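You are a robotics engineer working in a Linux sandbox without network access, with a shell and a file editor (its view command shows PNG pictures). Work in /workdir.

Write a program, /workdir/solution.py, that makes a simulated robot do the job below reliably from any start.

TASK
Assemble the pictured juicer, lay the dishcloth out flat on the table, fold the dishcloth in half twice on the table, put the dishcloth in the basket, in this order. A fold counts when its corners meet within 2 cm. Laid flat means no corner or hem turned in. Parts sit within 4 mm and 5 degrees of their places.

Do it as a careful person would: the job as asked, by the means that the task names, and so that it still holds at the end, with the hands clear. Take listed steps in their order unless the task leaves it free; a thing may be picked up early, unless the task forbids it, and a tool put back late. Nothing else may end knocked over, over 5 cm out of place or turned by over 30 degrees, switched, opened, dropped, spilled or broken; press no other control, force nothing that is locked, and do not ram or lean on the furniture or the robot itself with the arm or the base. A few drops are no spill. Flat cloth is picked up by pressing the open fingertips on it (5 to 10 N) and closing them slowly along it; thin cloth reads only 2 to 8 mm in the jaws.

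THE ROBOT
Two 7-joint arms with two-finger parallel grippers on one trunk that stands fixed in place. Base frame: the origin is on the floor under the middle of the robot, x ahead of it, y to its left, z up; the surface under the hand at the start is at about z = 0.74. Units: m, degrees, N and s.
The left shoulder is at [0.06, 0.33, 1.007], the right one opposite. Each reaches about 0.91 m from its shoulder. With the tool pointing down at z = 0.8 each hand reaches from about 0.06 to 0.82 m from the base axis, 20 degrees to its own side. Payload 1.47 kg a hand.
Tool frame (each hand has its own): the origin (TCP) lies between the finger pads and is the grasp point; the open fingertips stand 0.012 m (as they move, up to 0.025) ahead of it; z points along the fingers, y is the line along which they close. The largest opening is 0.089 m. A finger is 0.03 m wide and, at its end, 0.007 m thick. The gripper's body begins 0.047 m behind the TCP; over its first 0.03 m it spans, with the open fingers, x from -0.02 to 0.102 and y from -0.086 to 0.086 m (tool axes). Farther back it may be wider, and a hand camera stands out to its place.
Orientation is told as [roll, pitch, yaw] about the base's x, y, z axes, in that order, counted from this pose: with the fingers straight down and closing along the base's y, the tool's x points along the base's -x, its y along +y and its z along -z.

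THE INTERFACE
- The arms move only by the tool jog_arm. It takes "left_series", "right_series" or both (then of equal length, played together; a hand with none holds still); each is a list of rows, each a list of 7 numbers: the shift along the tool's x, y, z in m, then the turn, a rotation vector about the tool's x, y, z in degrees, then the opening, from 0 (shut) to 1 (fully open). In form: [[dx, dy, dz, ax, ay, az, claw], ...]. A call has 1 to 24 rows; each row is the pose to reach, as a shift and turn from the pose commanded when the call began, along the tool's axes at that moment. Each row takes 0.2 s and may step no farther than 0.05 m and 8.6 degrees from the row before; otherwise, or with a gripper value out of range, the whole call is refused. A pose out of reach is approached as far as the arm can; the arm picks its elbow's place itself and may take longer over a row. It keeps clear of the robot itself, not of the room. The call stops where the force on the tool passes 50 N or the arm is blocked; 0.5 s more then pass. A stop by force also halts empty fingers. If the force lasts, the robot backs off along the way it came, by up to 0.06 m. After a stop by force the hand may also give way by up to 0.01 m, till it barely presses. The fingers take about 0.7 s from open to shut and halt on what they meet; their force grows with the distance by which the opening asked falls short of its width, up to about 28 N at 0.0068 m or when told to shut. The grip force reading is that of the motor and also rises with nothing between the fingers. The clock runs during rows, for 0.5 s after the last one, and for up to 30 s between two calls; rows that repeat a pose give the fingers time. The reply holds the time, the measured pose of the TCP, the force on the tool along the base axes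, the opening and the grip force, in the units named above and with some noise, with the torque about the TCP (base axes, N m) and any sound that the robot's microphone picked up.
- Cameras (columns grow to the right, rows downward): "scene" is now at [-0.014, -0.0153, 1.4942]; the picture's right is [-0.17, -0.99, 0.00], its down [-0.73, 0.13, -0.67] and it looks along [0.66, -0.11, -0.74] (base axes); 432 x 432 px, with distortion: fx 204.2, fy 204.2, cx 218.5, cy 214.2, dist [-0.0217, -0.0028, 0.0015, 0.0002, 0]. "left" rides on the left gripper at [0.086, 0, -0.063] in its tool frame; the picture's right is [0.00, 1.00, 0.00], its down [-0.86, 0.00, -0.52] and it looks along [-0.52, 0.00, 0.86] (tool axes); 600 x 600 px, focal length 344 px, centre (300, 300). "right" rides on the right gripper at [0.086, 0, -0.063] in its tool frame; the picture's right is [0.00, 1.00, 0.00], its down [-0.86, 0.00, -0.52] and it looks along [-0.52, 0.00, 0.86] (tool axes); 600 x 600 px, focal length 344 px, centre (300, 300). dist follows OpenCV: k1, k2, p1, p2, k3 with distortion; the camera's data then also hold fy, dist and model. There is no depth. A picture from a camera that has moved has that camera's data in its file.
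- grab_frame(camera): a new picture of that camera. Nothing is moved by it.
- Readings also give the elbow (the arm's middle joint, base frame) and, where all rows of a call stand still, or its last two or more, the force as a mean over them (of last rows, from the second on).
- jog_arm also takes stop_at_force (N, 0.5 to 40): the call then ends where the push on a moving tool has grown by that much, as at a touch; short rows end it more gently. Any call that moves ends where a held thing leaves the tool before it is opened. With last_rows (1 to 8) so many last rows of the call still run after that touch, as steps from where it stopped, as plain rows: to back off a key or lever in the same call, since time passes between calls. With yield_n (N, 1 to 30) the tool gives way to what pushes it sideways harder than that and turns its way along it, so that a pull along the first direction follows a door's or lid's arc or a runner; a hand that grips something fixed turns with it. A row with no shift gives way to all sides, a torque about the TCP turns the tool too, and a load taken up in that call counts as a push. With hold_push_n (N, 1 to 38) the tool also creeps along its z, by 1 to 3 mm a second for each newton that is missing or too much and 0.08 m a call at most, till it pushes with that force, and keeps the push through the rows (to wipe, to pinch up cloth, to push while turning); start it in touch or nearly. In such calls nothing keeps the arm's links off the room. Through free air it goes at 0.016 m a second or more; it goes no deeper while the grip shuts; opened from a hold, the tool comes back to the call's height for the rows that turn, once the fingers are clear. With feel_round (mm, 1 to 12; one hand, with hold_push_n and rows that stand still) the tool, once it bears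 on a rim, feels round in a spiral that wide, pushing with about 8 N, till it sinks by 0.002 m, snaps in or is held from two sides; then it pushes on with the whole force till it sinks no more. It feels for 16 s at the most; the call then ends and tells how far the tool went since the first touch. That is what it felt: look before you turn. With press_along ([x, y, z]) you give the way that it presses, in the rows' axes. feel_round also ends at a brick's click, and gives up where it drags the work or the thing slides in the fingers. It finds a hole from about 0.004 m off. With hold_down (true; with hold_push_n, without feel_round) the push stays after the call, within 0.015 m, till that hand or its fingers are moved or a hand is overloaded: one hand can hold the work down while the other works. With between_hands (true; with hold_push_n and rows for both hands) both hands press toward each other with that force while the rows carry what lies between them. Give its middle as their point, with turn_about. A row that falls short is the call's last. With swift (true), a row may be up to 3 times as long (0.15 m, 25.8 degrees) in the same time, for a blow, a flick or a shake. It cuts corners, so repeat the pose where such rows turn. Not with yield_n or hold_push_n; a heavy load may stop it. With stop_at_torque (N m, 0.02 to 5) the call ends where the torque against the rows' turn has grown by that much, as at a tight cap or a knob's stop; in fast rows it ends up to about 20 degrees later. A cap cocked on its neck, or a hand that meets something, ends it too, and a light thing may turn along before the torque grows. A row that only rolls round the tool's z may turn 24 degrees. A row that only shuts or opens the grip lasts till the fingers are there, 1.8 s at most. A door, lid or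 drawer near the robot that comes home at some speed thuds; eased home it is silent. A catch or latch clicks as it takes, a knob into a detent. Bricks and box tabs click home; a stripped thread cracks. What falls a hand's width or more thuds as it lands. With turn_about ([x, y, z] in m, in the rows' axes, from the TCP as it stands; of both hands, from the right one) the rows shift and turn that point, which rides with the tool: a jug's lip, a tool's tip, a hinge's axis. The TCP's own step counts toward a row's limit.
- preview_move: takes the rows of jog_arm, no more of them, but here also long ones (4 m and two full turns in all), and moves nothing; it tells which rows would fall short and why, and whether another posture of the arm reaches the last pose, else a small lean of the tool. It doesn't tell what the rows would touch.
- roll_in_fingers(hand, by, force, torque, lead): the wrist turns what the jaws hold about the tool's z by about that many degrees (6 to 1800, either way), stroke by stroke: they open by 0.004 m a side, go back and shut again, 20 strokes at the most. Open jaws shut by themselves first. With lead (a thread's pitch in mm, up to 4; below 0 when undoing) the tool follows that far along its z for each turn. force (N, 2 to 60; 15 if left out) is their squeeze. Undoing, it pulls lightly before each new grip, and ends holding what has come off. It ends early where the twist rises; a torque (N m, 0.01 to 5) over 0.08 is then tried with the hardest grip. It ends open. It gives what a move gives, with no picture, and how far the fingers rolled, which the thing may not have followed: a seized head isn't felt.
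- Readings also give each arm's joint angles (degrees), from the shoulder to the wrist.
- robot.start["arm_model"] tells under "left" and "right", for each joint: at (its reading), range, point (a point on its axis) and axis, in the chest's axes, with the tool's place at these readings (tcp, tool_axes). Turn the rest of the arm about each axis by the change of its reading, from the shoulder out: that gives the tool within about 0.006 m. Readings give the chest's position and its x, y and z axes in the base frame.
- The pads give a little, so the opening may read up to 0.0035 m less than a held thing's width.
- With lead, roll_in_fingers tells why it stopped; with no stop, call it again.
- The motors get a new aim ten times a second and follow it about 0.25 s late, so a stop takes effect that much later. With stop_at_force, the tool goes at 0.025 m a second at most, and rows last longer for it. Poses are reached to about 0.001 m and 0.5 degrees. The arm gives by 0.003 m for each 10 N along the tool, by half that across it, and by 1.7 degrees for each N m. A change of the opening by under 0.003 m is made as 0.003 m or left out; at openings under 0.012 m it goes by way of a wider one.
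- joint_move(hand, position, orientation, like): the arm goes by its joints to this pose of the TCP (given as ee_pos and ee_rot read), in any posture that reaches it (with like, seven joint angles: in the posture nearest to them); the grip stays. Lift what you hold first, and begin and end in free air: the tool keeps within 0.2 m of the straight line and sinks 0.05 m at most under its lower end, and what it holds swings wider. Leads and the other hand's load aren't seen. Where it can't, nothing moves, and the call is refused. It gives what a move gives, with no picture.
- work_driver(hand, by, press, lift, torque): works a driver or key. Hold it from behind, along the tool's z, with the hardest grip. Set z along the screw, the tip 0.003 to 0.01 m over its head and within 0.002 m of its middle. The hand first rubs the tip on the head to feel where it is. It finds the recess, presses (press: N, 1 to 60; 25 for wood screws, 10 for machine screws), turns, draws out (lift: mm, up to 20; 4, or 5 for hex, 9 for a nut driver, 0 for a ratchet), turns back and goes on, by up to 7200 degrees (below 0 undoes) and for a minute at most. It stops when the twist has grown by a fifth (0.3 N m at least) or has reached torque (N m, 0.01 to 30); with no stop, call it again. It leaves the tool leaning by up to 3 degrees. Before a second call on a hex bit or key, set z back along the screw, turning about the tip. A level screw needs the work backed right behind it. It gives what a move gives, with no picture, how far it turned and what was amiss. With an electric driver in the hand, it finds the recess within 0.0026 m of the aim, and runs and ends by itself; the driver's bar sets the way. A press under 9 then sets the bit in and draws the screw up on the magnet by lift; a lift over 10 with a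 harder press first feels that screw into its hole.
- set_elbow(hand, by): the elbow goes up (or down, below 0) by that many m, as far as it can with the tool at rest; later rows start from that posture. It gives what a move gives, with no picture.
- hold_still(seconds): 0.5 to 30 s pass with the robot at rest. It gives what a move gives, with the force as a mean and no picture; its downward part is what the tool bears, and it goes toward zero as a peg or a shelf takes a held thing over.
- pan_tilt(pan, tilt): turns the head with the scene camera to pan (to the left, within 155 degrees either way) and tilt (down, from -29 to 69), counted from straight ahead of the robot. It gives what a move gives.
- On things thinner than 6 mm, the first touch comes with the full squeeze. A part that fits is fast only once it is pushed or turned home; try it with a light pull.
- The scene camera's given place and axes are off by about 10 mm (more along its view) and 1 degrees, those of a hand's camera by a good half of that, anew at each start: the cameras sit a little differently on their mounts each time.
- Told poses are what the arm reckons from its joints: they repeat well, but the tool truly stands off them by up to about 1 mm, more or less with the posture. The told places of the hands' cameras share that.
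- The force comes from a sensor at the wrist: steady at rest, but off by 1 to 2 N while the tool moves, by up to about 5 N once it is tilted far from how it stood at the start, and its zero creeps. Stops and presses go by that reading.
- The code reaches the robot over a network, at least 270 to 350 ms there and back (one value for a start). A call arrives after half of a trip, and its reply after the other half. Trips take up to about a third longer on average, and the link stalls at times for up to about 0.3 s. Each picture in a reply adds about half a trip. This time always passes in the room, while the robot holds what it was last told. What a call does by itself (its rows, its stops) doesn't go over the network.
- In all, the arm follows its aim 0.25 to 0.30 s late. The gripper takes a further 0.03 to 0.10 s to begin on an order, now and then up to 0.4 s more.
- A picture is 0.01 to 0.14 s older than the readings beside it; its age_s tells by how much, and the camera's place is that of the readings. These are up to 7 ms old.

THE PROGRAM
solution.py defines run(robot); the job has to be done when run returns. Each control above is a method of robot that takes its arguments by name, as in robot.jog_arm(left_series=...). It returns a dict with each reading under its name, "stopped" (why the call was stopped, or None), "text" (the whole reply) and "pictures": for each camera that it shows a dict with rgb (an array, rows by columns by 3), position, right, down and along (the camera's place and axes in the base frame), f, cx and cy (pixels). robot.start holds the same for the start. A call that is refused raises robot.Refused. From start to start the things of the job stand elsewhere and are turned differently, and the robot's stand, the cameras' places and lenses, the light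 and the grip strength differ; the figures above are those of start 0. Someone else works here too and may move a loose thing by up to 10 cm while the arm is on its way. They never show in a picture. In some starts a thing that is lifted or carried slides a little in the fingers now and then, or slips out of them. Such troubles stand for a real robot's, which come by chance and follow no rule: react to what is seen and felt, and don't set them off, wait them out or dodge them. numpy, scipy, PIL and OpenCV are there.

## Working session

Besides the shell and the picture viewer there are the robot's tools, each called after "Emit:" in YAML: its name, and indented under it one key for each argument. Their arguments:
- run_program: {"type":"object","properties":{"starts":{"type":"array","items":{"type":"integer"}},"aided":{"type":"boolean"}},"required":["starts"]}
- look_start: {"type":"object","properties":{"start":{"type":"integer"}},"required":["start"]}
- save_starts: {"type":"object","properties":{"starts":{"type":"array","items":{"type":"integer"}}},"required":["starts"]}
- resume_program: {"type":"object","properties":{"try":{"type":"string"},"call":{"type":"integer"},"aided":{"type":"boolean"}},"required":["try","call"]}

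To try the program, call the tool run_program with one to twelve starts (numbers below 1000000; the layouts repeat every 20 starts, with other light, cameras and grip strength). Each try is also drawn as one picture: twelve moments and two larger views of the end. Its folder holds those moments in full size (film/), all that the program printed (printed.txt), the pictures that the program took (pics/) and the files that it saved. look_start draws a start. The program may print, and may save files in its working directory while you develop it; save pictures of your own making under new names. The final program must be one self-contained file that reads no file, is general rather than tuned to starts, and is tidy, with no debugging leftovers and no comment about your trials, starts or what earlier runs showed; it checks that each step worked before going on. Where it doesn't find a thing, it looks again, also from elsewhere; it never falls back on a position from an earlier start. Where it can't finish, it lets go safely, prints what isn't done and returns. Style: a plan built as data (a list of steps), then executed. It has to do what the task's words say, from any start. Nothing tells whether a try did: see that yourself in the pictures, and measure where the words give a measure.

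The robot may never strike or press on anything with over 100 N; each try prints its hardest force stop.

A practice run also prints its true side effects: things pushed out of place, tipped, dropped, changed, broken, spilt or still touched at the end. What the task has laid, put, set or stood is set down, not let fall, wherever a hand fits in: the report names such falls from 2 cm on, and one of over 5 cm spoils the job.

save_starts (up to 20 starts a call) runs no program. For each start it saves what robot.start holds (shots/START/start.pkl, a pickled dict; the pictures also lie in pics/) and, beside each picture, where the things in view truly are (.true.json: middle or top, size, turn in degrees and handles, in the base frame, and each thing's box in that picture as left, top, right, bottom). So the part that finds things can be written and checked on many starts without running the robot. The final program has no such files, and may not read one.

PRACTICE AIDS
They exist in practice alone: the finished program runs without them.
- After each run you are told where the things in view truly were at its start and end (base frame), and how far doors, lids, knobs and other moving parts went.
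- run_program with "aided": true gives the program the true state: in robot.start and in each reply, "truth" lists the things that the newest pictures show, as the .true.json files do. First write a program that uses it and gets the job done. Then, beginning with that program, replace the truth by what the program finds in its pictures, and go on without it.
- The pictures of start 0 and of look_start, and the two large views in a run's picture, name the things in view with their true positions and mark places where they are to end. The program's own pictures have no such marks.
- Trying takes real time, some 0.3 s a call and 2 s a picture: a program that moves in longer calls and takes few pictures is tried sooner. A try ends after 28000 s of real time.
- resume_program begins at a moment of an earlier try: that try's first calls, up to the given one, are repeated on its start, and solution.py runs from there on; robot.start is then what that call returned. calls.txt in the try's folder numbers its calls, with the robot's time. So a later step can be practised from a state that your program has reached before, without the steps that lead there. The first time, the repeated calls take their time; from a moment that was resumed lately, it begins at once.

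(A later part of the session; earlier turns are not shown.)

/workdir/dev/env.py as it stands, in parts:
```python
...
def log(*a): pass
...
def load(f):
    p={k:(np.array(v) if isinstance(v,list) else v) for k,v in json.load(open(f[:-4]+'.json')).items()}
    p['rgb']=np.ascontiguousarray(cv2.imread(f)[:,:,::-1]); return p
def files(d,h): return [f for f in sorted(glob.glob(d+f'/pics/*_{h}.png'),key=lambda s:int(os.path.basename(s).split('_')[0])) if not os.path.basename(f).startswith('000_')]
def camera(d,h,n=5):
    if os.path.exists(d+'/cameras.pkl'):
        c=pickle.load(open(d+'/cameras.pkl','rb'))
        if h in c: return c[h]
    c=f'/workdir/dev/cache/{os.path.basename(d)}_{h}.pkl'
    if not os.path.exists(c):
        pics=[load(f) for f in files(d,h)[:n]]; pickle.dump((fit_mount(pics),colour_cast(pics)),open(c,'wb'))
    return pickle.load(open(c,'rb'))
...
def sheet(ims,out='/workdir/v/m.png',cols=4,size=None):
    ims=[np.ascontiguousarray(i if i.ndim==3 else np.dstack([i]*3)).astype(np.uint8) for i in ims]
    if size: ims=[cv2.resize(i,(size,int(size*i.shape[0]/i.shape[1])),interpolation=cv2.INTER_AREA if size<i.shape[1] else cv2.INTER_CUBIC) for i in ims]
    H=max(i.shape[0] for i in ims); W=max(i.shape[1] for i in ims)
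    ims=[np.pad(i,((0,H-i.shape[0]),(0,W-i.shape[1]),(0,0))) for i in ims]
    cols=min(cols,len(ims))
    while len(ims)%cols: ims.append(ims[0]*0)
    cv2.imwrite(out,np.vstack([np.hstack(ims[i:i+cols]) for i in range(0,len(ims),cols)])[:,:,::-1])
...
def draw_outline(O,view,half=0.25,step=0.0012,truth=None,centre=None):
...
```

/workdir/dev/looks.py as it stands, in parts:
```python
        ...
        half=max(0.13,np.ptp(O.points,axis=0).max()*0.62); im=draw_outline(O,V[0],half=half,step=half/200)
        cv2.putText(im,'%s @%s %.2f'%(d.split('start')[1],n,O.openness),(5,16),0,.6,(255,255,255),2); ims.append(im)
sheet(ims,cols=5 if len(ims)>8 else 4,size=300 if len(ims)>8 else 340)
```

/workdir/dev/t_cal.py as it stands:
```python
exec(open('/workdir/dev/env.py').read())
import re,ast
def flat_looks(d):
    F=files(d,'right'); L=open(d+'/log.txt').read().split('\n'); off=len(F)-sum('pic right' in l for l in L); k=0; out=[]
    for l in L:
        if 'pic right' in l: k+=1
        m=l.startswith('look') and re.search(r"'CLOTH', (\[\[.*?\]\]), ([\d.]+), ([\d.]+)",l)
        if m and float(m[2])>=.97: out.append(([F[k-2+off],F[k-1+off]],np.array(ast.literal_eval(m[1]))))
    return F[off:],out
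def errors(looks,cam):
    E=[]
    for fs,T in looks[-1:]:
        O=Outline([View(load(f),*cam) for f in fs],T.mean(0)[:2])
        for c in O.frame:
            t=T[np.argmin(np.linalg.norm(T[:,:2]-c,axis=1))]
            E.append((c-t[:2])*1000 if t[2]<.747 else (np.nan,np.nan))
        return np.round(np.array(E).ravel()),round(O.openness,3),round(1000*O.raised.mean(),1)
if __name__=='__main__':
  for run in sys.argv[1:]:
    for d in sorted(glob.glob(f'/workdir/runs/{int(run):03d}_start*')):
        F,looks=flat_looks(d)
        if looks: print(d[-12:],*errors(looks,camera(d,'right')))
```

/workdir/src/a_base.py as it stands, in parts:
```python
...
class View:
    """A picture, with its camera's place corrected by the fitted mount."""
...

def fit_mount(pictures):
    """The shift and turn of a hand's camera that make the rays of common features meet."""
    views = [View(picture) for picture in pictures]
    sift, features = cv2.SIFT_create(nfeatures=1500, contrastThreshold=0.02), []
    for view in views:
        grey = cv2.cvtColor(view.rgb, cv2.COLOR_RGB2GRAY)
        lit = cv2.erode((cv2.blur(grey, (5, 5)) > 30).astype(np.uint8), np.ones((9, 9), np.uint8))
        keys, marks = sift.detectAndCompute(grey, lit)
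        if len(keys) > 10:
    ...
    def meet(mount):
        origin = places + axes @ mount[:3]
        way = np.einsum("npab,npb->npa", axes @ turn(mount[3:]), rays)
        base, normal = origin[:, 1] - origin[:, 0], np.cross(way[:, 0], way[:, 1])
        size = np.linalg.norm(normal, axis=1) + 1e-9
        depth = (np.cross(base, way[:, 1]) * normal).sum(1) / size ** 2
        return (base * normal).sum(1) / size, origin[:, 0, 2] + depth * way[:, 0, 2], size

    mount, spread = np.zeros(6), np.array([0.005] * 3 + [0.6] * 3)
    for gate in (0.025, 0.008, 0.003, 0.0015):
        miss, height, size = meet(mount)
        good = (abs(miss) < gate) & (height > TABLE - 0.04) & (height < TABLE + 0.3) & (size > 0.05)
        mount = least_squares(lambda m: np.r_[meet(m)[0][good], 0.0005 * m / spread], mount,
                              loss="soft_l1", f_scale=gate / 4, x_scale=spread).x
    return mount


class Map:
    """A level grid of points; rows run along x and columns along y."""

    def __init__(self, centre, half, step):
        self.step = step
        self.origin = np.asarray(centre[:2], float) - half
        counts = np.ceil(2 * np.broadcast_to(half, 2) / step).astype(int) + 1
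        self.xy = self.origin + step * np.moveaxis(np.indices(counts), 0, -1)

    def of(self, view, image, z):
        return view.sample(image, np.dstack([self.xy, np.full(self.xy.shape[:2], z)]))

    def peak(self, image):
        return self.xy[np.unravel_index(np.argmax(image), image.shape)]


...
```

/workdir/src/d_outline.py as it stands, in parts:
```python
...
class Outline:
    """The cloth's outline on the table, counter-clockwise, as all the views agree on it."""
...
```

```bash
cd /workdir; cat > /tmp/t4.py <<'E'
import sys; sys.argv=['x']
exec(open('/workdir/dev/t_cal.py').read().split("if __name__")[0])
src=open('/workdir/src/a_base.py').read(); i=src.index('def fit_mount'); j=src.index('class Map')
exec(src[i:j].replace('''    return mount
''','''        print('   gate',gate,good.sum(),len(good),np.round(mount*[1e3,1e3,1e3,1,1,1],2),np.round(1e3*np.median(abs(meet(mount)[0][good])),2), np.round(np.percentile(meet(mount)[1][good],[10,25,50,75,90]),4))
    return mount
'''))
for d in ['/workdir/runs/059_start126','/workdir/runs/059_start132','/workdir/runs/059_start130']:
    F,looks=flat_looks(d); print(d); cam=camera(d,'right')
    for n in (6,10,14):
        m=fit_mount([load(f) for f in F[:n]]); 
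        for l in looks: print(n,errors([l],(m,cam[1])), l[1][:,2].round(3))
E
python3 /tmp/t4.py
```

```text
/workdir/runs/059_start126
   gate 0.025 467 805 [-1.6   1.38  7.78  0.04  1.04 -0.85] 1.18 [0.7442 0.7722 0.7981 0.8388 0.9191]
   gate 0.008 415 805 [-0.14 -0.45  6.04 -0.14  0.94 -1.18] 0.75 [0.7431 0.7688 0.7929 0.8316 0.8938]
   gate 0.003 360 805 [-0.29 -1.21  4.67 -0.21  0.97 -1.24] 0.55 [0.7433 0.7704 0.7919 0.8298 0.8884]
   gate 0.0015 301 805 [-0.4  -1.82  4.06 -0.26  0.99 -1.41] 0.35 [0.7494 0.7779 0.7964 0.8303 0.8963]
6 (array([nan, nan,  9.,  9.,  2., 12., nan, nan]), np.float64(0.95), np.float64(2.8)) [0.748 0.746 0.741 0.763]
6 (array([ 2.,  3., 10., 11., -0.,  5., nan, nan]), np.float64(0.955), np.float64(2.9)) [0.746 0.743 0.741 0.758]
6 (array([ 1.,  2., 10., 10.,  0.,  8., nan, nan]), np.float64(0.953), np.float64(3.0)) [0.746 0.742 0.741 0.755]
6 (array([-3., 12., nan, nan,  1., 10., -3.,  1.]), np.float64(0.907), np.float64(4.5)) [0.741 0.741 0.749 0.702]
6 (array([nan, nan, nan, nan,  5., 10., nan, nan]), np.float64(0.952), np.float64(2.7)) [0.757 0.757 0.741 0.754]
6 (array([ 5., -7.,  8.,  8.,  2.,  6., -1.,  4.]), np.float64(0.941), np.float64(3.6)) [0.741 0.741 0.744 0.741]
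6 (array([16.,  3., nan, nan,  1.,  8., -0.,  1.]), np.float64(0.891), np.float64(4.3)) [0.741 0.741 0.749 0.693]
   gate 0.025 810 1825 [-1.51  1.17 -0.09  0.02  1.04 -0.52] 1.28 [0.7369 0.7407 0.7744 0.8253 0.9056]
   gate 0.008 724 1825 [-0.11 -0.42 -0.8  -0.16  0.92 -0.6 ] 0.95 [0.7376 0.7409 0.771  0.8218 0.8745]
   gate 0.003 619 1825 [ 0.63 -0.18 -1.41 -0.16  0.82 -0.56] 0.73 [0.7382 0.7409 0.7681 0.8228 0.8725]
   gate 0.0015 466 1825 [ 0.86  0.09 -1.62 -0.14  0.79 -0.61] 0.44 [0.7386 0.7411 0.7726 0.8275 0.8817]
10 (array([nan, nan,  2.,  4.,  2.,  5., nan, nan]), np.float64(0.982), np.float64(2.2)) [0.748 0.746 0.741 0.763]
10 (array([ 3.,  6.,  4.,  5.,  1., -1., nan, nan]), np.float64(0.989), np.float64(2.0)) [0.746 0.743 0.741 0.758]
10 (array([ 2.,  6.,  4.,  4.,  1.,  1., nan, nan]), np.float64(0.987), np.float64(1.9)) [0.746 0.742 0.741 0.755]
10 (array([-3., 16., nan, nan,  2.,  3.,  2.,  3.]), np.float64(0.944), np.float64(2.7)) [0.741 0.741 0.749 0.702]
10 (array([nan, nan, nan, nan,  4.,  2., nan, nan]), np.float64(0.982), np.float64(2.4)) [0.757 0.757 0.741 0.754]
10 (array([ 7., -2.,  2.,  4.,  2., -2.,  4.,  5.]), np.float64(0.977), np.float64(2.3)) [0.741 0.741 0.744 0.741]
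10 (array([16.,  7., nan, nan,  3.,  2.,  5.,  2.]), np.float64(0.929), np.float64(2.4)) [0.741 0.741 0.749 0.693]
   gate 0.025 974 3259 [-0.36  1.11 -2.2   0.    0.9  -0.51] 1.28 [0.7379 0.7413 0.7664 0.8214 0.8995]
   gate 0.008 863 3259 [ 0.61 -0.47 -1.94 -0.17  0.84 -0.59] 0.93 [0.7379 0.7412 0.7579 0.8075 0.873 ]
   gate 0.003 719 3259 [ 1.16 -0.16 -2.43 -0.17  0.76 -0.54] 0.71 [0.7384 0.7416 0.7514 0.8056 0.8683]
   gate 0.0015 563 3259 [ 1.34  0.16 -2.8  -0.14  0.73 -0.61] 0.45 [0.739  0.7419 0.7516 0.812  0.8688]
14 (array([nan, nan,  2.,  3.,  2.,  4., nan, nan]), np.float64(0.986), np.float64(2.3)) [0.748 0.746 0.741 0.763]
14 (array([ 3.,  6.,  4.,  4.,  1., -1., nan, nan]), np.float64(0.993), np.float64(2.1)) [0.746 0.743 0.741 0.758]
14 (array([ 2.,  6.,  4.,  4.,  1.,  1., nan, nan]), np.float64(0.991), np.float64(2.1)) [0.746 0.742 0.741 0.755]
14 (array([-3., 17., nan, nan,  3.,  3.,  2.,  3.]), np.float64(0.949), np.float64(2.6)) [0.741 0.741 0.749 0.702]
14 (array([nan, nan, nan, nan,  5.,  1., nan, nan]), np.float64(0.987), np.float64(2.4)) [0.757 0.757 0.741 0.754]
14 (array([ 7., -2.,  2.,  4.,  2., -3.,  5.,  6.]), np.float64(0.983), np.float64(2.2)) [0.741 0.741 0.744 0.741]
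14 (array([16.,  8., nan, nan,  4.,  1.,  6.,  3.]), np.float64(0.934), np.float64(2.3)) [0.741 0.741 0.749 0.693]
/workdir/runs/059_start132
   gate 0.025 756 1151 [ 3.08 -0.38  2.67  0.08 -0.1   0.08] 0.73 [0.7525 0.7871 0.831  0.8682 0.9465]
   gate 0.008 674 1151 [ 3.13 -2.28 -0.24 -0.07 -0.05 -0.11] 0.55 [0.7512 0.7838 0.8288 0.8608 0.9287]
   gate 0.003 612 1151 [ 3.38 -2.6  -1.08 -0.1  -0.07 -0.18] 0.48 [0.7525 0.788  0.8302 0.8622 0.9312]
   gate 0.0015 528 1151 [ 3.62 -2.92 -1.27 -0.14 -0.09 -0.24] 0.38 [0.7686 0.8011 0.8348 0.8644 0.9336]
6 (array([nan, nan,  4., -3.,  6., -2.,  2.,  0.]), np.float64(1.008), np.float64(2.2)) [0.753 0.746 0.741 0.744]
   gate 0.025 1007 2241 [ 2.42 -0.21  2.55  0.11 -0.01  0.09] 0.91 [0.7403 0.7584 0.8187 0.8589 0.9319]
   gate 0.008 871 2241 [ 2.85 -1.78  1.79 -0.04 -0.03  0.04] 0.7 [0.7406 0.7566 0.8188 0.8504 0.9125]
   gate 0.003 773 2241 [ 2.9  -2.18  1.05 -0.08 -0.04  0.08] 0.56 [0.741  0.7581 0.8236 0.8518 0.9176]
   gate 0.0015 650 2241 [ 2.6  -2.53  0.72 -0.12  0.    0.08] 0.43 [0.742  0.7676 0.8271 0.8601 0.925 ]
10 (array([nan, nan,  3., -2.,  4., -2.,  3., -1.]), np.float64(1.003), np.float64(1.7)) [0.753 0.746 0.741 0.744]
   gate 0.025 1124 3491 [ 3.1  -0.37  3.45  0.07 -0.11  0.13] 0.94 [0.7398 0.7496 0.8018 0.8535 0.9267]
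   gate 0.008 966 3491 [ 2.76 -1.7   1.94 -0.03 -0.03  0.08] 0.73 [0.7404 0.7487 0.8019 0.8469 0.9054]
   gate 0.003 850 3491 [ 2.84 -2.1   1.16 -0.08 -0.04  0.11] 0.58 [0.7408 0.7488 0.8137 0.8491 0.9035]
   gate 0.0015 722 3491 [ 2.67 -2.36  0.94 -0.11 -0.01  0.12] 0.44 [0.7417 0.7496 0.8231 0.8538 0.9169]
14 (array([nan, nan,  2., -2.,  3., -2.,  3., -1.]), np.float64(1.002), np.float64(1.6)) [0.753 0.746 0.741 0.744]
/workdir/runs/059_start130
   gate 0.025 703 1220 [ 2.04  2.44 16.77  0.03 -0.43  0.12] 1.0 [0.7393 0.769  0.8233 0.8607 0.9066]
   gate 0.008 630 1220 [ 0.77  1.5   9.9  -0.03 -0.21  0.27] 0.47 [0.7415 0.7697 0.8238 0.8554 0.8992]
   gate 0.003 550 1220 [ 0.08  1.37  7.75 -0.03 -0.11  0.41] 0.3 [0.7436 0.7721 0.8292 0.8626 0.8982]
   gate 0.0015 492 1220 [-0.07  1.4   6.91 -0.03 -0.09  0.46] 0.23 [0.7442 0.7763 0.8309 0.8651 0.8984]
6 (array([nan, nan, -1., -1.,  1., -1.,  3.,  1.]), np.float64(0.96), np.float64(1.8)) [0.772 0.743 0.743 0.746]
6 (array([-0., -1., nan, nan, -1., -1., -0., -2.]), np.float64(0.989), np.float64(1.5)) [0.746 0.742 0.747 0.743]
   gate 0.025 1570 2827 [-0.61  1.34  7.88 -0.07 -0.04  0.48] 0.56 [0.7404 0.7414 0.7629 0.8373 0.8952]
   gate 0.008 1440 2827 [ 0.19  1.07  6.07 -0.08 -0.12  0.5 ] 0.31 [0.7421 0.7437 0.7532 0.834  0.8917]
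   gate 0.003 1319 2827 [ 0.    1.27  5.82 -0.05 -0.09  0.52] 0.25 [0.743  0.744  0.751  0.8343 0.8921]
   gate 0.0015 1215 2827 [-0.01  1.26  5.7  -0.05 -0.09  0.53] 0.22 [0.7435 0.7442 0.7455 0.8349 0.8921]
10 (array([nan, nan, -1., -2.,  1., -2.,  4.,  1.]), np.float64(0.965), np.float64(1.9)) [0.772 0.743 0.743 0.746]
10 (array([-0., -0., nan, nan, -1., -2.,  0., -2.]), np.float64(0.995), np.float64(1.3)) [0.746 0.742 0.747 0.743]
   gate 0.025 1997 4899 [-0.84  1.23  7.42 -0.08 -0.01  0.49] 0.46 [0.741  0.7418 0.7445 0.8288 0.8899]
   gate 0.008 1834 4899 [ 0.16  1.15  6.15 -0.07 -0.12  0.51] 0.26 [0.7422 0.7434 0.7447 0.8263 0.8872]
   gate 0.003 1683 4899 [ 0.14  1.21  5.83 -0.06 -0.11  0.52] 0.23 [0.7432 0.7439 0.7449 0.8269 0.8873]
   gate 0.0015 1550 4899 [ 0.18  1.19  5.74 -0.06 -0.12  0.52] 0.21 [0.7436 0.744  0.7448 0.8273 0.8878]
14 (array([nan, nan, -1., -1.,  1., -2.,  4.,  1.]), np.float64(0.964), np.float64(1.9)) [0.772 0.743 0.743 0.746]
14 (array([-0., -0., nan, nan, -1., -2.,  0., -2.]), np.float64(0.995), np.float64(1.3)) [0.746 0.742 0.747 0.743]
```

```bash
cd /workdir; grep -h -A4 "^aside" runs/059_start*/log.txt | grep -E "aside|jog_a" | cut -c1-230 | grep -v "jog_a 13" ; sed -n 489,540p runs/059_start132/log.txt | cut -c1-200
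```

```text
aside 0.022 (4, 20)
  #349 820.3 jog_a 20  r [0.2941, -0.526, 0.8094] [-45.2, -0.2, 91.6] F[0.1, 1.0, -2.4] w0.0859   
  #351 824.9 jog_a 15  r [0.3488, -0.5248, 0.78] [-45.0, -0.1, 91.6] F[0.9, 0.7, -1.8] w0.0859   
aside 0.022 (4, 30)
  #409 968.8 jog_a 19  r [0.2451, -0.5344, 0.8101] [-45.1, 0.1, 92.1] F[-0.5, 0.4, -0.7] w0.0856   
  #411 973.2 jog_a 15  r [0.2988, -0.533, 0.7795] [-44.9, 0.1, 92.0] F[-0.7, 0.3, -0.5] w0.0856   
aside 0.022 (4, 20)
  #325 755.0 jog_a 20  r [0.1987, -0.5302, 0.8102] [-45.4, -0.2, 93.0] F[0.4, -0.1, 0.0] w0.0857   
  #327 759.5 jog_a 15  r [0.2526, -0.5271, 0.7797] [-44.9, -0.1, 92.9] F[0.3, -0.2, -0.3] w0.0857   
aside 0.022 (4, 30)
  #336 791.6 jog_a 19  r [0.1966, -0.5301, 0.8094] [-45.1, -0.1, 90.6] F[1.0, -0.2, 0.9] w0.0855   
  #338 795.9 jog_a 15  r [0.2504, -0.5294, 0.7606] [-44.9, 0.0, 90.6] F[1.2, 0.4, 0.4] w0.0855  right hand OOR: row 14 (row 14: the arm would meet the robot's body; short by 0.009 m and 0.0 degrees) 
  #339 799.0 jog_a 11  r [0.1972, -0.5304, 0.8099] [-45.0, 0.0, 90.5] F[0.9, 0.6, 0.4] w0.0855   
aside 0.022 (4, 30)
  #373 869.3 jog_a 17  r [0.1969, -0.53, 0.8096] [-45.1, 0.1, 91.0] F[0.8, 0.0, 0.6] w0.0855   
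  #375 873.8 jog_a 15  r [0.2504, -0.5291, 0.78] [-44.8, 0.2, 90.9] F[0.8, 0.2, 0.6] w0.0855   
aside 0.01644507853600441 (4, 20)
  #365 883.0 jog_a 21  r [0.1951, -0.5183, 0.8096] [-45.5, -0.2, 95.4] F[-0.3, 1.0, 1.1] w0.0848   
  #367 887.4 jog_a 15  r [0.2483, -0.5137, 0.7795] [-45.0, -0.1, 95.4] F[-0.2, 1.2, 0.8] w0.0848   
aside 0.0 (4, 20)
  #343 777.8 jog_a 19  r [0.2468, -0.5495, 0.81] [-45.0, -0.1, 91.1] F[0.3, 0.7, -1.2] w0.0857   
  #345 782.2 jog_a 15  r [0.3007, -0.5479, 0.7795] [-44.9, -0.1, 91.2] F[0.5, 1.0, -1.3] w0.0857   
aside 0.022 (4, 20)
  #432 1061.2 jog_a 21  r [0.2943, -0.5314, 0.8094] [-45.3, -0.1, 91.9] F[0.9, 0.1, 1.1] w0.0858   
  #434 1065.8 jog_a 15  r [0.349, -0.5306, 0.7797] [-45.0, 0.0, 91.9] F[0.5, 0.4, 0.2] w0.0858   
aside 0.0 (4, 20)
  #373 871.7 jog_a 21  r [0.195, -0.5512, 0.8101] [-45.3, -0.2, 91.6] F[1.1, -0.5, 0.5] w0.0856   
  #375 876.2 jog_a 15  r [0.249, -0.5493, 0.7797] [-44.8, -0.1, 91.6] F[1.3, 0.0, 0.1] w0.0856   
aside 0.022 (4, 30)
  #353 826.7 jog_a 21  r [0.1453, -0.5281, 0.81] [-45.1, 0.0, 91.7] F[-0.6, 1.5, 0.3] w0.0855   
  #355 831.1 jog_a 15  r [0.1989, -0.5269, 0.7793] [-44.9, 0.1, 91.7] F[-0.8, 1.2, -0.2] w0.0855   
  #344 810.3 joint 0  r [0.3003, -0.5498, 1.1199] [-0.1, -0.3, -179.8] F[-0.5, -0.1, 0.1] w0.0855   
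released ('CLOTH', [[0.4, -0.48, 0.742], [0.408, -0.479, 0.743], [0.407, -0.476, 0.744], [0.397, -0.477, 0.741]], 0.25, 0.778)
  #345 812.1 joint 0  r [0.4738, -0.6291, 1.0999] [0.2, 16.1, -179.9] F[0.3, -0.1, 0.1] w0.0855   
  #346 pic right
  #347 814.5 joint 0  r [0.5708, -0.4685, 1.0711] [0.1, 0.3, 179.9] F[-0.2, -0.1, -0.2] w0.0855   
  #348 pic right
look ('OUT area 0.0282 whole 1 askew 0', [(0.216, -0.626, 0.69), (0.382, -0.619, 0.15), (0.405, -0.589, 0.11), (0.408, -0.478, 0.72), (0.205, -0.479, 0.68)], ('CLOTH', [[0.4, -0.48, 0.742], [0.408, -0
  #349 819.6 jog_a 16  r [0.3066, -0.5514, 0.8466] [0.2, -0.1, 89.9] F[-0.1, 0.0, 0.1] w0.0504   
  #350 pic right
shows 267 0.9400749063670412
  #351 822.0 jog_a 4  r [0.307, -0.5512, 0.7742] [0.1, -0.1, 89.9] F[0.0, -0.2, -0.1] w0.0504   
  #352 824.9 jog_a 10 {'hold_push_n': 4} r [0.3073, -0.5519, 0.7667] [0.0, 0.0, 90.0] F[-0.43, 0.33, 2.26] w0.0504   
  #353 827.4 jog_a 8 {'hold_push_n': 4} r [0.3322, -0.5518, 0.7667] [0.0, 0.0, 89.9] F[-1.5, -0.1, 3.4] w0.0504   
  #354 828.8 jog_a 2  r [0.3317, -0.5509, 0.8254] [-0.1, 0.1, 89.9] F[0.0, -0.1, 0.0] w0.0504   
slid ('CLOTH', [[0.424, -0.48, 0.742], [0.433, -0.479, 0.743], [0.431, -0.476, 0.744], [0.422, -0.477, 0.741]], 0.25, 0.778)
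  #355 831.6 jog_a 9  r [0.3316, -0.5509, 1.0993] [0.0, 0.1, 89.8] F[0.1, -0.3, -0.2] w0.0504   
  #356 835.0 joint 0  r [0.2619, -0.6311, 1.0994] [-0.1, 16.2, -180.0] F[0.2, -0.1, 0.1] w0.0504   
  #357 837.0 jog_a 3  r [0.262, -0.631, 1.0996] [-0.1, 16.2, -180.0] F[0.13, 0.0, 0.1] w0.0888   
  #358 pic right
  #359 839.6 joint 0  r [0.3589, -0.4703, 1.0716] [0.0, 0.2, 179.9] F[-0.3, -0.2, -0.1] w0.0888   
  #360 pic right
look ('OUT area 0.0293 whole 1 askew -0', [(0.234, -0.624, 0.69), (0.428, -0.605, 0.17), (0.435, -0.477, 0.72), (0.231, -0.477, 0.63)], ('CLOTH', [[0.424, -0.48, 0.742], [0.433, -0.479, 0.743], [0.431
frame [ 0.0029  0.0008 -0.0032  0.0079] [0.0011 0.0035 0.0152 0.0038] 0.0114
STEP put the dishcloth in the basket
jut [ 0.4345 -0.5488] [ 0.2322 -0.5517] [ 0.236  -0.5517] [ 0.236  -0.5517]
  #361 844.4 jog_a 15  r [0.3269, -0.5506, 0.8467] [-0.1, -0.2, 90.8] F[0.0, -0.5, -0.1] w0.0497   
  #362 pic right
shows 273 0.9560439560439561
  #363 846.9 jog_a 4  r [0.3269, -0.55, 0.7748] [0.1, 0.0, 90.9] F[0.2, 0.2, 0.1] w0.0497   
  #364 849.8 jog_a 10 {'hold_push_n': 4} r [0.3274, -0.5503, 0.767] [0.1, 0.1, 90.8] F[-0.65, 0.28, 2.36] w0.0497   
  #365 852.4 jog_a 8 {'hold_push_n': 4} r [0.3048, -0.5508, 0.7667] [-0.1, 0.2, 90.9] F[1.6, 0.2, 4.4] w0.0501   
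  #366 853.8 jog_a 2  r [0.3039, -0.5499, 0.8246] [0.0, 0.2, 90.8] F[-0.1, -0.3, 0.0] w0.0497   
slid ('CLOTH', [[0.402, -0.481, 0.742], [0.41, -0.48, 0.743], [0.408, -0.477, 0.744], [0.399, -0.478, 0.741]], 0.25, 0.778)
  #367 856.5 jog_a 9  r [0.3037, -0.5505, 1.0883] [0.1, 0.2, 90.8] F[0.0, -0.2, -0.3] w0.0497   
  #368 859.2 joint 0  r [0.6415, -0.4816, 1.0895] [0.1, 40.9, -179.9] F[1.2, 0.0, 0.6] w0.0497   
  #369 861.1 jog_a 3  r [0.6412, -0.4818, 1.0893] [0.1, 41.0, -180.0] F[0.9, 0.15, 0.43] w0.0884   
  #370 pic right
  #371 863.5 joint 0  r [0.6109, -0.3214, 1.0791] [0.2, 46.0, 179.9] F[0.8, -0.1, 0.5] w0.0884   
  #372 pic right
basket 0.8652653694152832 Basket(centre=([ 0.746, -0.397]), yaw=-99)
aside 0.022 (4, 30)
  #373 869.3 jog_a 17  r [0.1969, -0.53, 0.8096] [-45.1, 0.1, 91.0] F[0.8, 0.0, 0.6] w0.0855   
  #374 pic right
  #375 873.8 jog_a 15  r [0.2504, -0.5291, 0.78] [-44.8, 0.2, 90.9] F[0.8, 0.2, 0.6] w0.0855   
  #376 877.3 jog_a 13  r [0.213, -0.53, 0.7605] [-45.9, 0.1, 91.0] F[3.39, 0.48, 12.14] w0.006   
scooped 0.006 ('CLOTH', [[0.399, -0.48, 0.743], [0.401, -0.477, 0.744], [0.397, -0.473, 0.745], [0.397, -0.477, 0.741]], 0.25, 0.777)
  #377 pic right
basket way 0 1
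  #378 883.7 jog_a 24  r [0.3586, -0.5293, 0.9716] [-4.3, -0.2, 90.9] F[-0.3, -0.1, -0.5] w0.0052   
  #379 889.4 jog_a 24  r [0.7284, -0.2779, 0.9874] [-28.9, -1.2, 168.1] F[0.3, 0.2, 0.3] w0.0044   
  #380 891.1 jog_a 4  r [0.7439, -0.2674, 0.9887] [-29.9, -0.2, 171.1] F[0.49, 0.25, 0.25] w0.0044   
over ('CLOTH', [[0.708, -0.24, 0.795], [0.705, -0.238, 0.796], [0.691, -0.226, 0.807], [0.709, -0.259, 0.796]], 0.08, 0.992)
```

```bash
cd /workdir; for r in 56 59; do python3 dev/seq.py $r | cut -c1-200; done; cat dev/seq.py dev/room.py
```

```text
56 100  0.41 S 0.90 F 0.95 F 1.00 | fold
56 102  0.45 S 0.91 F 1.01 iron 1.01 | fold
56 105  0.44 S 0.95 F 1.00 | fold
56 106  0.43 S 0.75 F 0.86 F 0.86 F 0.87 SL 0.87 F SLIP 0.85 SL 0.87 F SLIP 0.86 SL
56 107  0.43 S 0.91 F 0.86 F 0.96 F 1.00 | fold
56 109  0.41 S 0.94 F 1.00 | fold
56 111  0.39 S 0.88 F 1.00 | fold
56 112  0.42 S 0.94 F 1.00 F 0.99 | fold
56 114  0.42 S 0.81 F 0.71 SL 0.99 | fold
56 115  0.37 S 0.69 SL 0.75 F 0.83 F 0.66 SL 0.74 SL 0.75 SL 0.73 SL 0.74 F
56 119  0.50 0.49 S 0.94 F 0.98 iron 0.98 F 0.98 iron 0.98 | fold
59 121  0.42 S 0.91 F 1.00 | fold
59 123  0.41 S 0.87 F 0.99 F 0.82 F 1.01 | fold
59 124  0.40 S 0.93 F 0.98 | fold
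59 126  0.42 S 0.68 SL 0.81 SL 0.80 draw 0.29 SL 0.49 S 0.74 0.76 SL 0.91 F 0.95 F 0.82 F 0.96 F 0.83 F 0.95 F 0.85 F 0.92 F 0.91 S 0.73 SL 0.95 SL 0.94 F 0.89 F 0.89 draw 0.38 SL
59 130  0.42 S 0.95 F 0.96 F 0.99 | fold
59 132  0.43 S 0.93 F 1.01 | fold
59 133  0.45 S 0.91 F 0.99 F 1.00 | fold
59 134  0.42 S 0.84 F 0.99 | fold
59 135  0.37 S 0.28 S 0.41 S 0.36 SL 0.31 S 0.26 S 0.34 S 0.34 draw 0.34 S 0.28 S 0.22 S 0.26 S 0.27 S 0.23 draw 0.23 draw 0.24 S 0.23 S 0.24 S 0.26 draw 0.27 S 0.28 S 0.28 S
59 136  0.40 S 0.83 F 0.99 | fold
59 137  0.41 S 0.61 SL 0.91 F 0.99 | fold
59 138  0.46 S 0.93 F 1.00 | fold
import sys,re,glob,numpy as np
for run in sys.argv[1:]:
  for d in sorted(glob.glob(f'/workdir/runs/{int(run):03d}_start*')):
    try: L=open(d+'/log.txt').read().split('\n')
    except: continue
    out=[]
    for l in L:
        if l.startswith('look') and 'area' in l:
            a=float(re.search(r'area ([\d.]+)',l)[1])/.1164; out.append(f'{a:.2f}')
        elif l.startswith('side'): out.append('S'+('L' if l.strip().endswith('True') else ''))
        elif l.startswith('far') and l.strip().endswith('True)'): out.append('F')
        elif l.startswith(('draw','iron','SLIP')): out.append(l.split()[0])
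        elif l.startswith('ridge'): out.append('| fold'); break
    if out: print(run,d.split('start')[1].ljust(4),' '.join(out))
import sys,re,glob,numpy as np,ast
for run in sys.argv[1:]:
  for d in sorted(glob.glob(f'/workdir/runs/{int(run):03d}_start*')):
    try: L=open(d+'/log.txt').read().split('\n')
    except: continue
    room=None; rows=[]
    for l in L:
        if l.startswith('over') and l.split()[1][0]=='0': room=float(l.split()[1])
        if l.startswith('stretched'): span=float(l.split()[1])
        if l.startswith('laid') and room:
            m=re.search(r"'CLOTH', (\[\[.*?\]\])",l); 
        if l.startswith('look') and 'area' in l and 'CLOTH' in l:
            a=float(re.search(r'area ([\d.]+)',l)[1])/.1164
            T=np.array(ast.literal_eval(re.search(r"'CLOTH', (\[\[.*?\]\])",l)[1]))[:,:2]
            O=np.array(ast.literal_eval(re.search(r"(\[\(.*\)\])",l)[1]))[:,:2]
            fl=O[np.argmax(O@[1,1])]; fr=O[np.argmax(O@[1,-1])]; nl=O[np.argmax(O@[-1,1])]
            rows.append((room,span if room else 0,a,.396-np.linalg.norm(fl-fr),np.linalg.norm(T-fl,axis=1).min(),np.linalg.norm(T-nl,axis=1).min(),'')); room=None
        if l.startswith('far') and l.strip().endswith('True)') and rows: rows[-1]=rows[-1][:-1]+('F',)
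        if l.startswith('ridge'): break
    for r,n in zip(rows,rows[1:]):
        if r[0] and r[2]>.72 and r[2]<.96: print(run,d.split('start')[1].ljust(4),'room %.2f span %.2f open %.2f lack %.3f true-far %.3f true-near %.3f %s'%r,'-> %.2f'%n[2])
```

```bash
cd /workdir; python3 - <<'E'
import sys; sys.argv=['x']
exec(open('/workdir/dev/env.py').read())
import re
ims=[]
for d in ['056_start106','059_start126','056_start115','059_start134','056_start114','059_start137']:
    d='/workdir/runs/'+d
    F=files(d,'right'); cam=camera(d,'right'); k=0; idx=[]
    for l in open(d+'/log.txt'):
        if 'pic right' in l: k+=1; n=re.match(r'  #(\d+)',l)[1]
        if l.startswith('look'): idx.append((k-1,n))
        if l.startswith(('side','over','stretched')) and len(idx)==1: print(d[-3:],l[:120].strip())
    off=len(F)-k
    for i,n in idx[:3]:
        V=[View(load(F[j+off]),*cam) for j in (i-1,i)]
        O=Outline(V,(0.45,-0.3))
        half=.27; im=draw_outline(O,V[0],half=half,step=half/200)
        cv2.putText(im,'%s @%s %.2f'%(d.split('start')[1],n,O.openness),(5,16),0,.6,(255,255,255),2); ims.append(im)
sheet(ims,cols=6,size=270)
E
```

```text
106 side 0.546 [ 0.3977 -0.2979] 0 [ 0.6087 -0.4233] 0 0.3959362216362663 False
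106 stretched 0.24409545400739038 1.5855870865987507 ('CLOTH', [[0.572, -0.356, 1.135], [0.6, -0.352, 0.781], [0.339, -0.227
106 over 0.3159999999999999 ('CLOTH', [[0.526, -0.556, 1.133], [0.534, -0.538, 0.771], [0.246, -0.544, 0.777], [0.28, -0.567
126 side 0.487 [ 0.3972 -0.2985] 0 [ 0.6065 -0.4197] 0 0.42828104103852255 False
126 stretched 0.2492531906209342 1.5605319638731672 ('CLOTH', [[0.58, -0.354, 1.127], [0.594, -0.356, 0.776], [0.34, -0.218,
126 over 0.3059999999999999 ('CLOTH', [[0.535, -0.543, 1.125], [0.539, -0.531, 0.766], [0.25, -0.542, 0.77], [0.268, -0.532,
115 side 0.567 [ 0.4414 -0.1218] 0 [ 0.629  -0.2527] 0 0.359194019328717 False
115 stretched 0.3319753536464166 2.1981870978246816 ('CLOTH', [[0.53, -0.187, 1.006], [0.663, -0.268, 0.926], [0.437, -0.171
115 over 0.344 ('CLOTH', [[0.691, -0.291, 0.901], [0.703, -0.454, 0.824], [0.652, -0.211, 0.741], [0.676, -0.052, 1.021]], 0
134 side 0.743 [ 0.4401 -0.2766] 0 [ 0.6188 -0.4501] 0 0.5409167985738857 False
134 stretched 0.2650166302816128 2.203876569404823 ('CLOTH', [[0.574, -0.362, 1.126], [0.554, -0.352, 0.768], [0.364, -0.142
134 over 0.3459999999999999 ('CLOTH', [[0.557, -0.554, 1.127], [0.526, -0.54, 0.764], [0.244, -0.533, 0.777], [0.265, -0.549
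114 side 0.749 [ 0.4392 -0.2795] 0 [ 0.6184 -0.452 ] 0 0.5173981538748043 False
114 stretched 0.2653268142610832 1.7854365563052337 ('CLOTH', [[0.572, -0.362, 1.13], [0.557, -0.358, 0.774], [0.368, -0.148
114 over 0.3359999999999999 ('CLOTH', [[0.553, -0.547, 1.131], [0.534, -0.538, 0.767], [0.253, -0.513, 0.77], [0.262, -0.538
137 side 0.248 [ 0.3369 -0.1447] 0 [ 0.5663 -0.2177] 0 0.11586921700778466 False
137 stretched 0.2758913627436836 1.173975740765285 ('CLOTH', [[0.559, -0.195, 1.122], [0.573, -0.216, 0.937], [0.432, -0.189
137 over 0.446 ('CLOTH', [[0.53, -0.51, 1.117], [0.561, -0.544, 0.936], [0.405, -0.55, 0.81], [0.24, -0.521, 1.123]], 0.15,
```

View /workdir/v/m.png

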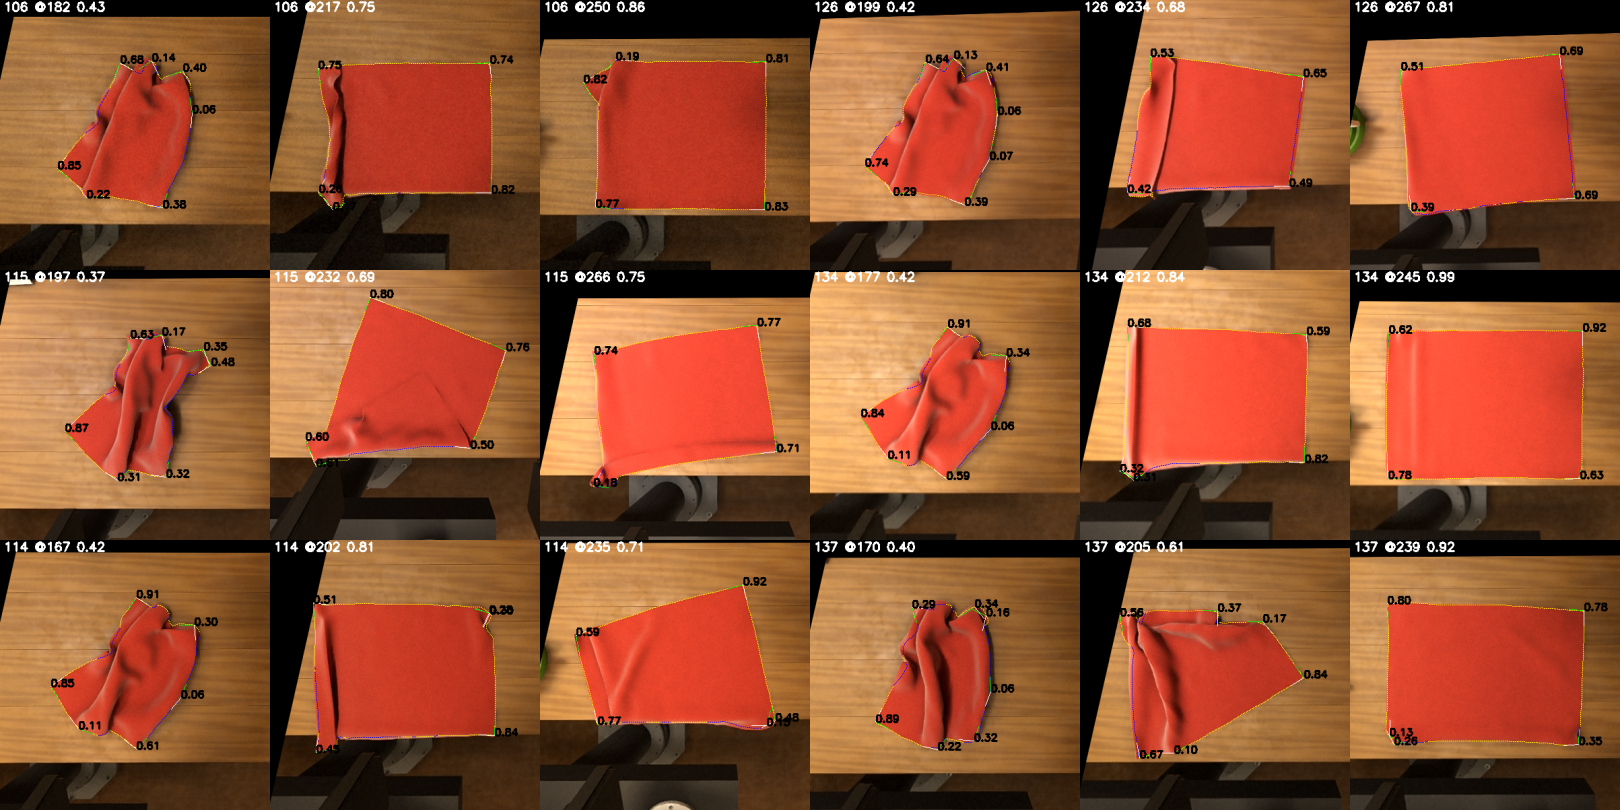

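```bash
cd /workdir; awk '/^side/{c++} c==1' runs/059_start135/log.txt | cut -c1-260 | sed -n 1,48p; grep -h "^pinched" runs/05[69]_*/log.txt | grep -oE "\('(left|right)', [0-9.]+\)" | sed -E "s/.*, ([0-9.]+)\)/\1/" | sort -n | awk '{b=int($1*2000+0.001)/2; h[b]++} END{for(k in h) print k, h[k]}' | sort -n | tr '\n' ';'
```

```text
side 0.616 [ 0.44   -0.1204] 0 [ 0.6281 -0.2505] 0 0.3879369916483328 False
  #214 473.9 joint 0  r [0.6142, -0.2636, 1.0226] [1.7, -0.1, 168.0] F[1.0, 0.0, 0.1] w0.0888   
  #215 476.0 jog_a 6  r [0.6146, -0.263, 0.8438] [1.9, -0.1, 168.1] F[0.0, -0.1, 0.7] w0.0423   
  #216 pic right
below right [ 0.6281 -0.2505] (([ 0.6266, -0.2491]), (0.39)) ('CLOTH', [[0.625, -0.249, 0.741], [0.574, -0.412, 0.741], [0.396, -0.264, 0.743], [0.439, -0.12, 0.741]], 0.39, 0.801)
  #217 478.3 jog_a 5  r [0.6131, -0.2617, 0.7761] [1.9, -0.1, 169.7] F[0.0, -0.1, 0.5] w0.0423   
  #218 483.3 jog_a 21 {'hold_push_n': 8} r [0.6109, -0.2818, 0.7691] [2.0, 0.3, 169.6] F[0.51, 0.25, 6.69] w0.002   
  #219 484.6 jog_a 2  r [0.6093, -0.2832, 0.7737] [2.2, 0.2, 169.6] F[-0.2, -0.1, 0.1] w0.002   
pinched [('right', 0.002)] ('CLOTH', [[0.64, -0.26, 0.746], [0.57, -0.415, 0.741], [0.404, -0.265, 0.741], [0.437, -0.119, 0.741]], 0.4, 0.801)
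  #220 486.2 jog_a 4  r [0.6096, -0.2966, 0.7906] [-29.4, -4.9, 171.3] F[-0.5, 0.3, 0.8] w0.002   
  #221 492.6 jog_a 24  l [0.4377, -0.1387, 0.9402] [2.0, -0.2, 136.3] F[0.3, 0.3, 0.1] w0.0423   
  #222 494.0 jog_a 3  l [0.4376, -0.1393, 0.8449] [2.0, 0.0, 136.3] F[0.3, -0.2, 0.1] w0.0423   
  #223 pic left
below left [ 0.44   -0.1204] (([ 0.4388, -0.1193]), (0.89)) ('CLOTH', [[0.643, -0.254, 0.741], [0.57, -0.415, 0.741], [0.404, -0.265, 0.741], [0.436, -0.119, 0.741]], 0.41, 0.801)
  #224 496.3 jog_a 5  l [0.4373, -0.1379, 0.7761] [2.0, -0.1, 138.4] F[0.3, -0.1, 0.2] w0.0423   
  #225 501.5 jog_a 21 {'hold_push_n': 8} l [0.4257, -0.1544, 0.7657] [2.0, 0.2, 138.5] F[1.63, 1.78, 8.19] w0.0024   
  #226 502.8 jog_a 2  l [0.4236, -0.1532, 0.7728] [2.1, -0.2, 138.4] F[0.2, 0.2, 0.0] w0.0024   
pinched [('left', 0.0024)] ('CLOTH', [[0.643, -0.254, 0.741], [0.57, -0.415, 0.741], [0.404, -0.265, 0.741], [0.413, -0.146, 0.748]], 0.39, 0.801)
  #227 507.2 jog_a 18  l [0.3767, -0.0925, 1.1523] [9.1, 6.3, 145.6] F[0.19, 0.43, 0.07] w0.0024 r [0.551, -0.2322, 1.1505] [-26.4, -3.7, 146.1] F[-0.46, -0.24, 0.26] w0.002   
  #228 508.5 hold_ 0 {'seconds': 0.5} l [0.3768, -0.0925, 1.1523] [9.1, 6.3, 145.6] F[0.37, 0.27, -0.17] w0.0024   
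hung 0.21804734731820488 0.1718205588539698 ('CLOTH', [[0.552, -0.144, 0.967], [0.56, -0.198, 0.923], [0.494, -0.205, 0.82], [0.366, -0.09, 1.127]], 0.15, 1.144)
  #229 512.1 jog_a 11 {'stop_at_force': 3} l [0.3297, -0.0585, 1.153] [4.9, 3.8, 145.7] F[0.9, 1.4, 0.0] w0.0024 r [0.5959, -0.2576, 1.1524] [-26.2, -4.7, 147.5] F[1.4, 3.7, 3.9] w0.0032 STOP stopped in row 8 (right hand): force  
  #230 513.4 hold_ 0 {'seconds': 0.5} l [0.3292, -0.0614, 1.1525] [5.0, 3.6, 145.5] F[0.56, -0.01, -0.28] w0.0024   
stretched 0.328449955069203 0.07829577964404422 ('CLOTH', [[0.277, -0.047, 0.915], [0.399, -0.187, 0.741], [0.293, -0.034, 0.768], [0.319, -0.057, 1.127]], 0.15, 1.144)
  #231 516.2 jog_a 5 {'stop_at_force': 3} l [0.2927, -0.0422, 1.1552] [2.3, 1.4, 145.1] F[0.6, 0.1, -0.5] w0.0024 r [0.6356, -0.2968, 1.1528] [-26.4, -2.7, 145.1] F[-0.4, 0.1, 0.3] w0.0032   
  #232 517.5 hold_ 0 {'seconds': 0.5} l [0.2928, -0.0424, 1.1553] [2.3, 1.4, 145.1] F[0.52, 0.06, -0.48] w0.0024   
stretched 0.42629147912282667 0.13006786969394596 ('CLOTH', [[0.252, -0.024, 0.912], [0.388, -0.177, 0.741], [0.275, -0.002, 0.769], [0.282, -0.036, 1.131]], 0.15, 1.146)
  #233 521.9 jog_a 18  l [0.6698, -0.0294, 1.0471] [-12.9, 7.2, 89.0] F[0.66, -0.14, -0.34] w0.0024 r [0.6767, -0.4538, 1.0518] [-0.2, 0.2, 89.8] F[0.19, -0.14, 0.17] w0.0032   
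over 0.344 ('CLOTH', [[0.712, -0.005, 0.804], [0.469, -0.15, 0.742], [0.559, -0.003, 0.741], [0.675, -0.022, 1.023]], 0.3, 1.04)
  #234 526.4 jog_a 18  l [0.3325, -0.0288, 0.775] [0.1, 0.2, 90.0] F[0.7, 0.0, -0.5] w0.0024 r [0.3334, -0.452, 0.774] [-0.3, 0.3, 89.8] F[-0.5, -0.4, 0.1] w0.0032   
laid ('CLOTH', [[0.551, 0.01, 0.773], [0.442, -0.146, 0.741], [0.508, -0.001, 0.741], [0.332, -0.018, 0.751]], 0.28, 0.79)
  #235 531.6 jog_a 20  l [0.2614, -0.0296, 0.7753] [0.1, 0.2, 90.0] F[0.5, -0.2, -0.1] w0.0416 r [0.2665, -0.4526, 0.7739] [0.0, 0.1, 89.7] F[0.1, -0.1, 0.0] w0.0032  right hand OOR: row 19 (row 19: the arm would meet the robot's body; short by 0.003 m and 0.0
  #236 533.2 jog_a 4  l [0.2621, -0.029, 0.8352] [0.0, 0.3, 90.0] F[0.4, -0.2, 0.1] w0.0416 r [0.2665, -0.4523, 0.8344] [-0.1, 0.0, 89.7] F[0.0, -0.2, 0.3] w0.0032   
released ('CLOTH', [[0.552, 0.011, 0.772], [0.442, -0.146, 0.741], [0.508, -0.001, 0.741], [0.303, -0.024, 0.751]], 0.29, 0.789)
  #237 535.9 jog_a 9  l [0.2628, -0.0284, 1.1212] [0.2, 0.2, 89.9] F[0.6, 0.1, -0.2] w0.0416   
  #238 538.6 joint 0  l [0.3009, 0.55, 1.1199] [0.0, 0.2, 179.9] F[0.6, 0.1, -0.1] w0.0416   
  #239 541.2 jog_a 9  r [0.2657, -0.4514, 1.1] [-0.2, 0.3, 89.8] F[-0.5, -0.6, 1.1] w0.0032   
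  #240 545.6 joint 0  r [0.4474, -0.3403, 1.0996] [-0.1, 16.1, 179.9] F[0.1, -1.0, 0.4] w0.0032   
  #241 551.8 jog_a 3  r [0.4472, -0.34, 1.1] [0.0, 16.1, 180.0] F[-0.16, -0.58, 0.17] w0.0032   
  #242 pic right
  #243 554.0 joint 0  r [0.5447, -0.1796, 1.0705] [0.3, -0.1, 179.8] F[0.2, -0.6, 0.7] w0.0027   
  #244 pic right
look ('OUT area 0.0324 whole 1 askew 14', [(0.421, -0.144, 0.53), (0.584, -0.141, 0.2), (0.596, -0.132, 0.41), (0.541, 0.033, 0.3), (0.301, -0.024, 0.31)], ('CLOTH', [[0.552, 0.011, 0.772], [0.442, -0.146, 0.741], [0.508, -0.001, 0.741], [0.303, -0.024, 0.751]
  #245 556.2 jog_a 3  r [0.5447, -0.1799, 1.0896] [-0.2, 0.2, 179.9] F[-0.1, -0.3, 0.3] w0.0027   
  #246 558.3 joint 0  r [0.78, -0.3313, 1.0879] [-0.2, 41.1, 180.0] F[-0.1, -0.8, -0.5] w0.0027   
  #247 pic right
  #248 560.4 joint 0  r [0.7504, -0.1729, 1.0784] [0.0, 46.1, 179.7] F[0.1, -0.6, 0.2] w0.0027   
  #249 pic right
0 3;1.5 8;2 86;2.5 105;3 63;3.5 9;4 6;4.5 1;6.5 3;9.5 1;12 1;
```

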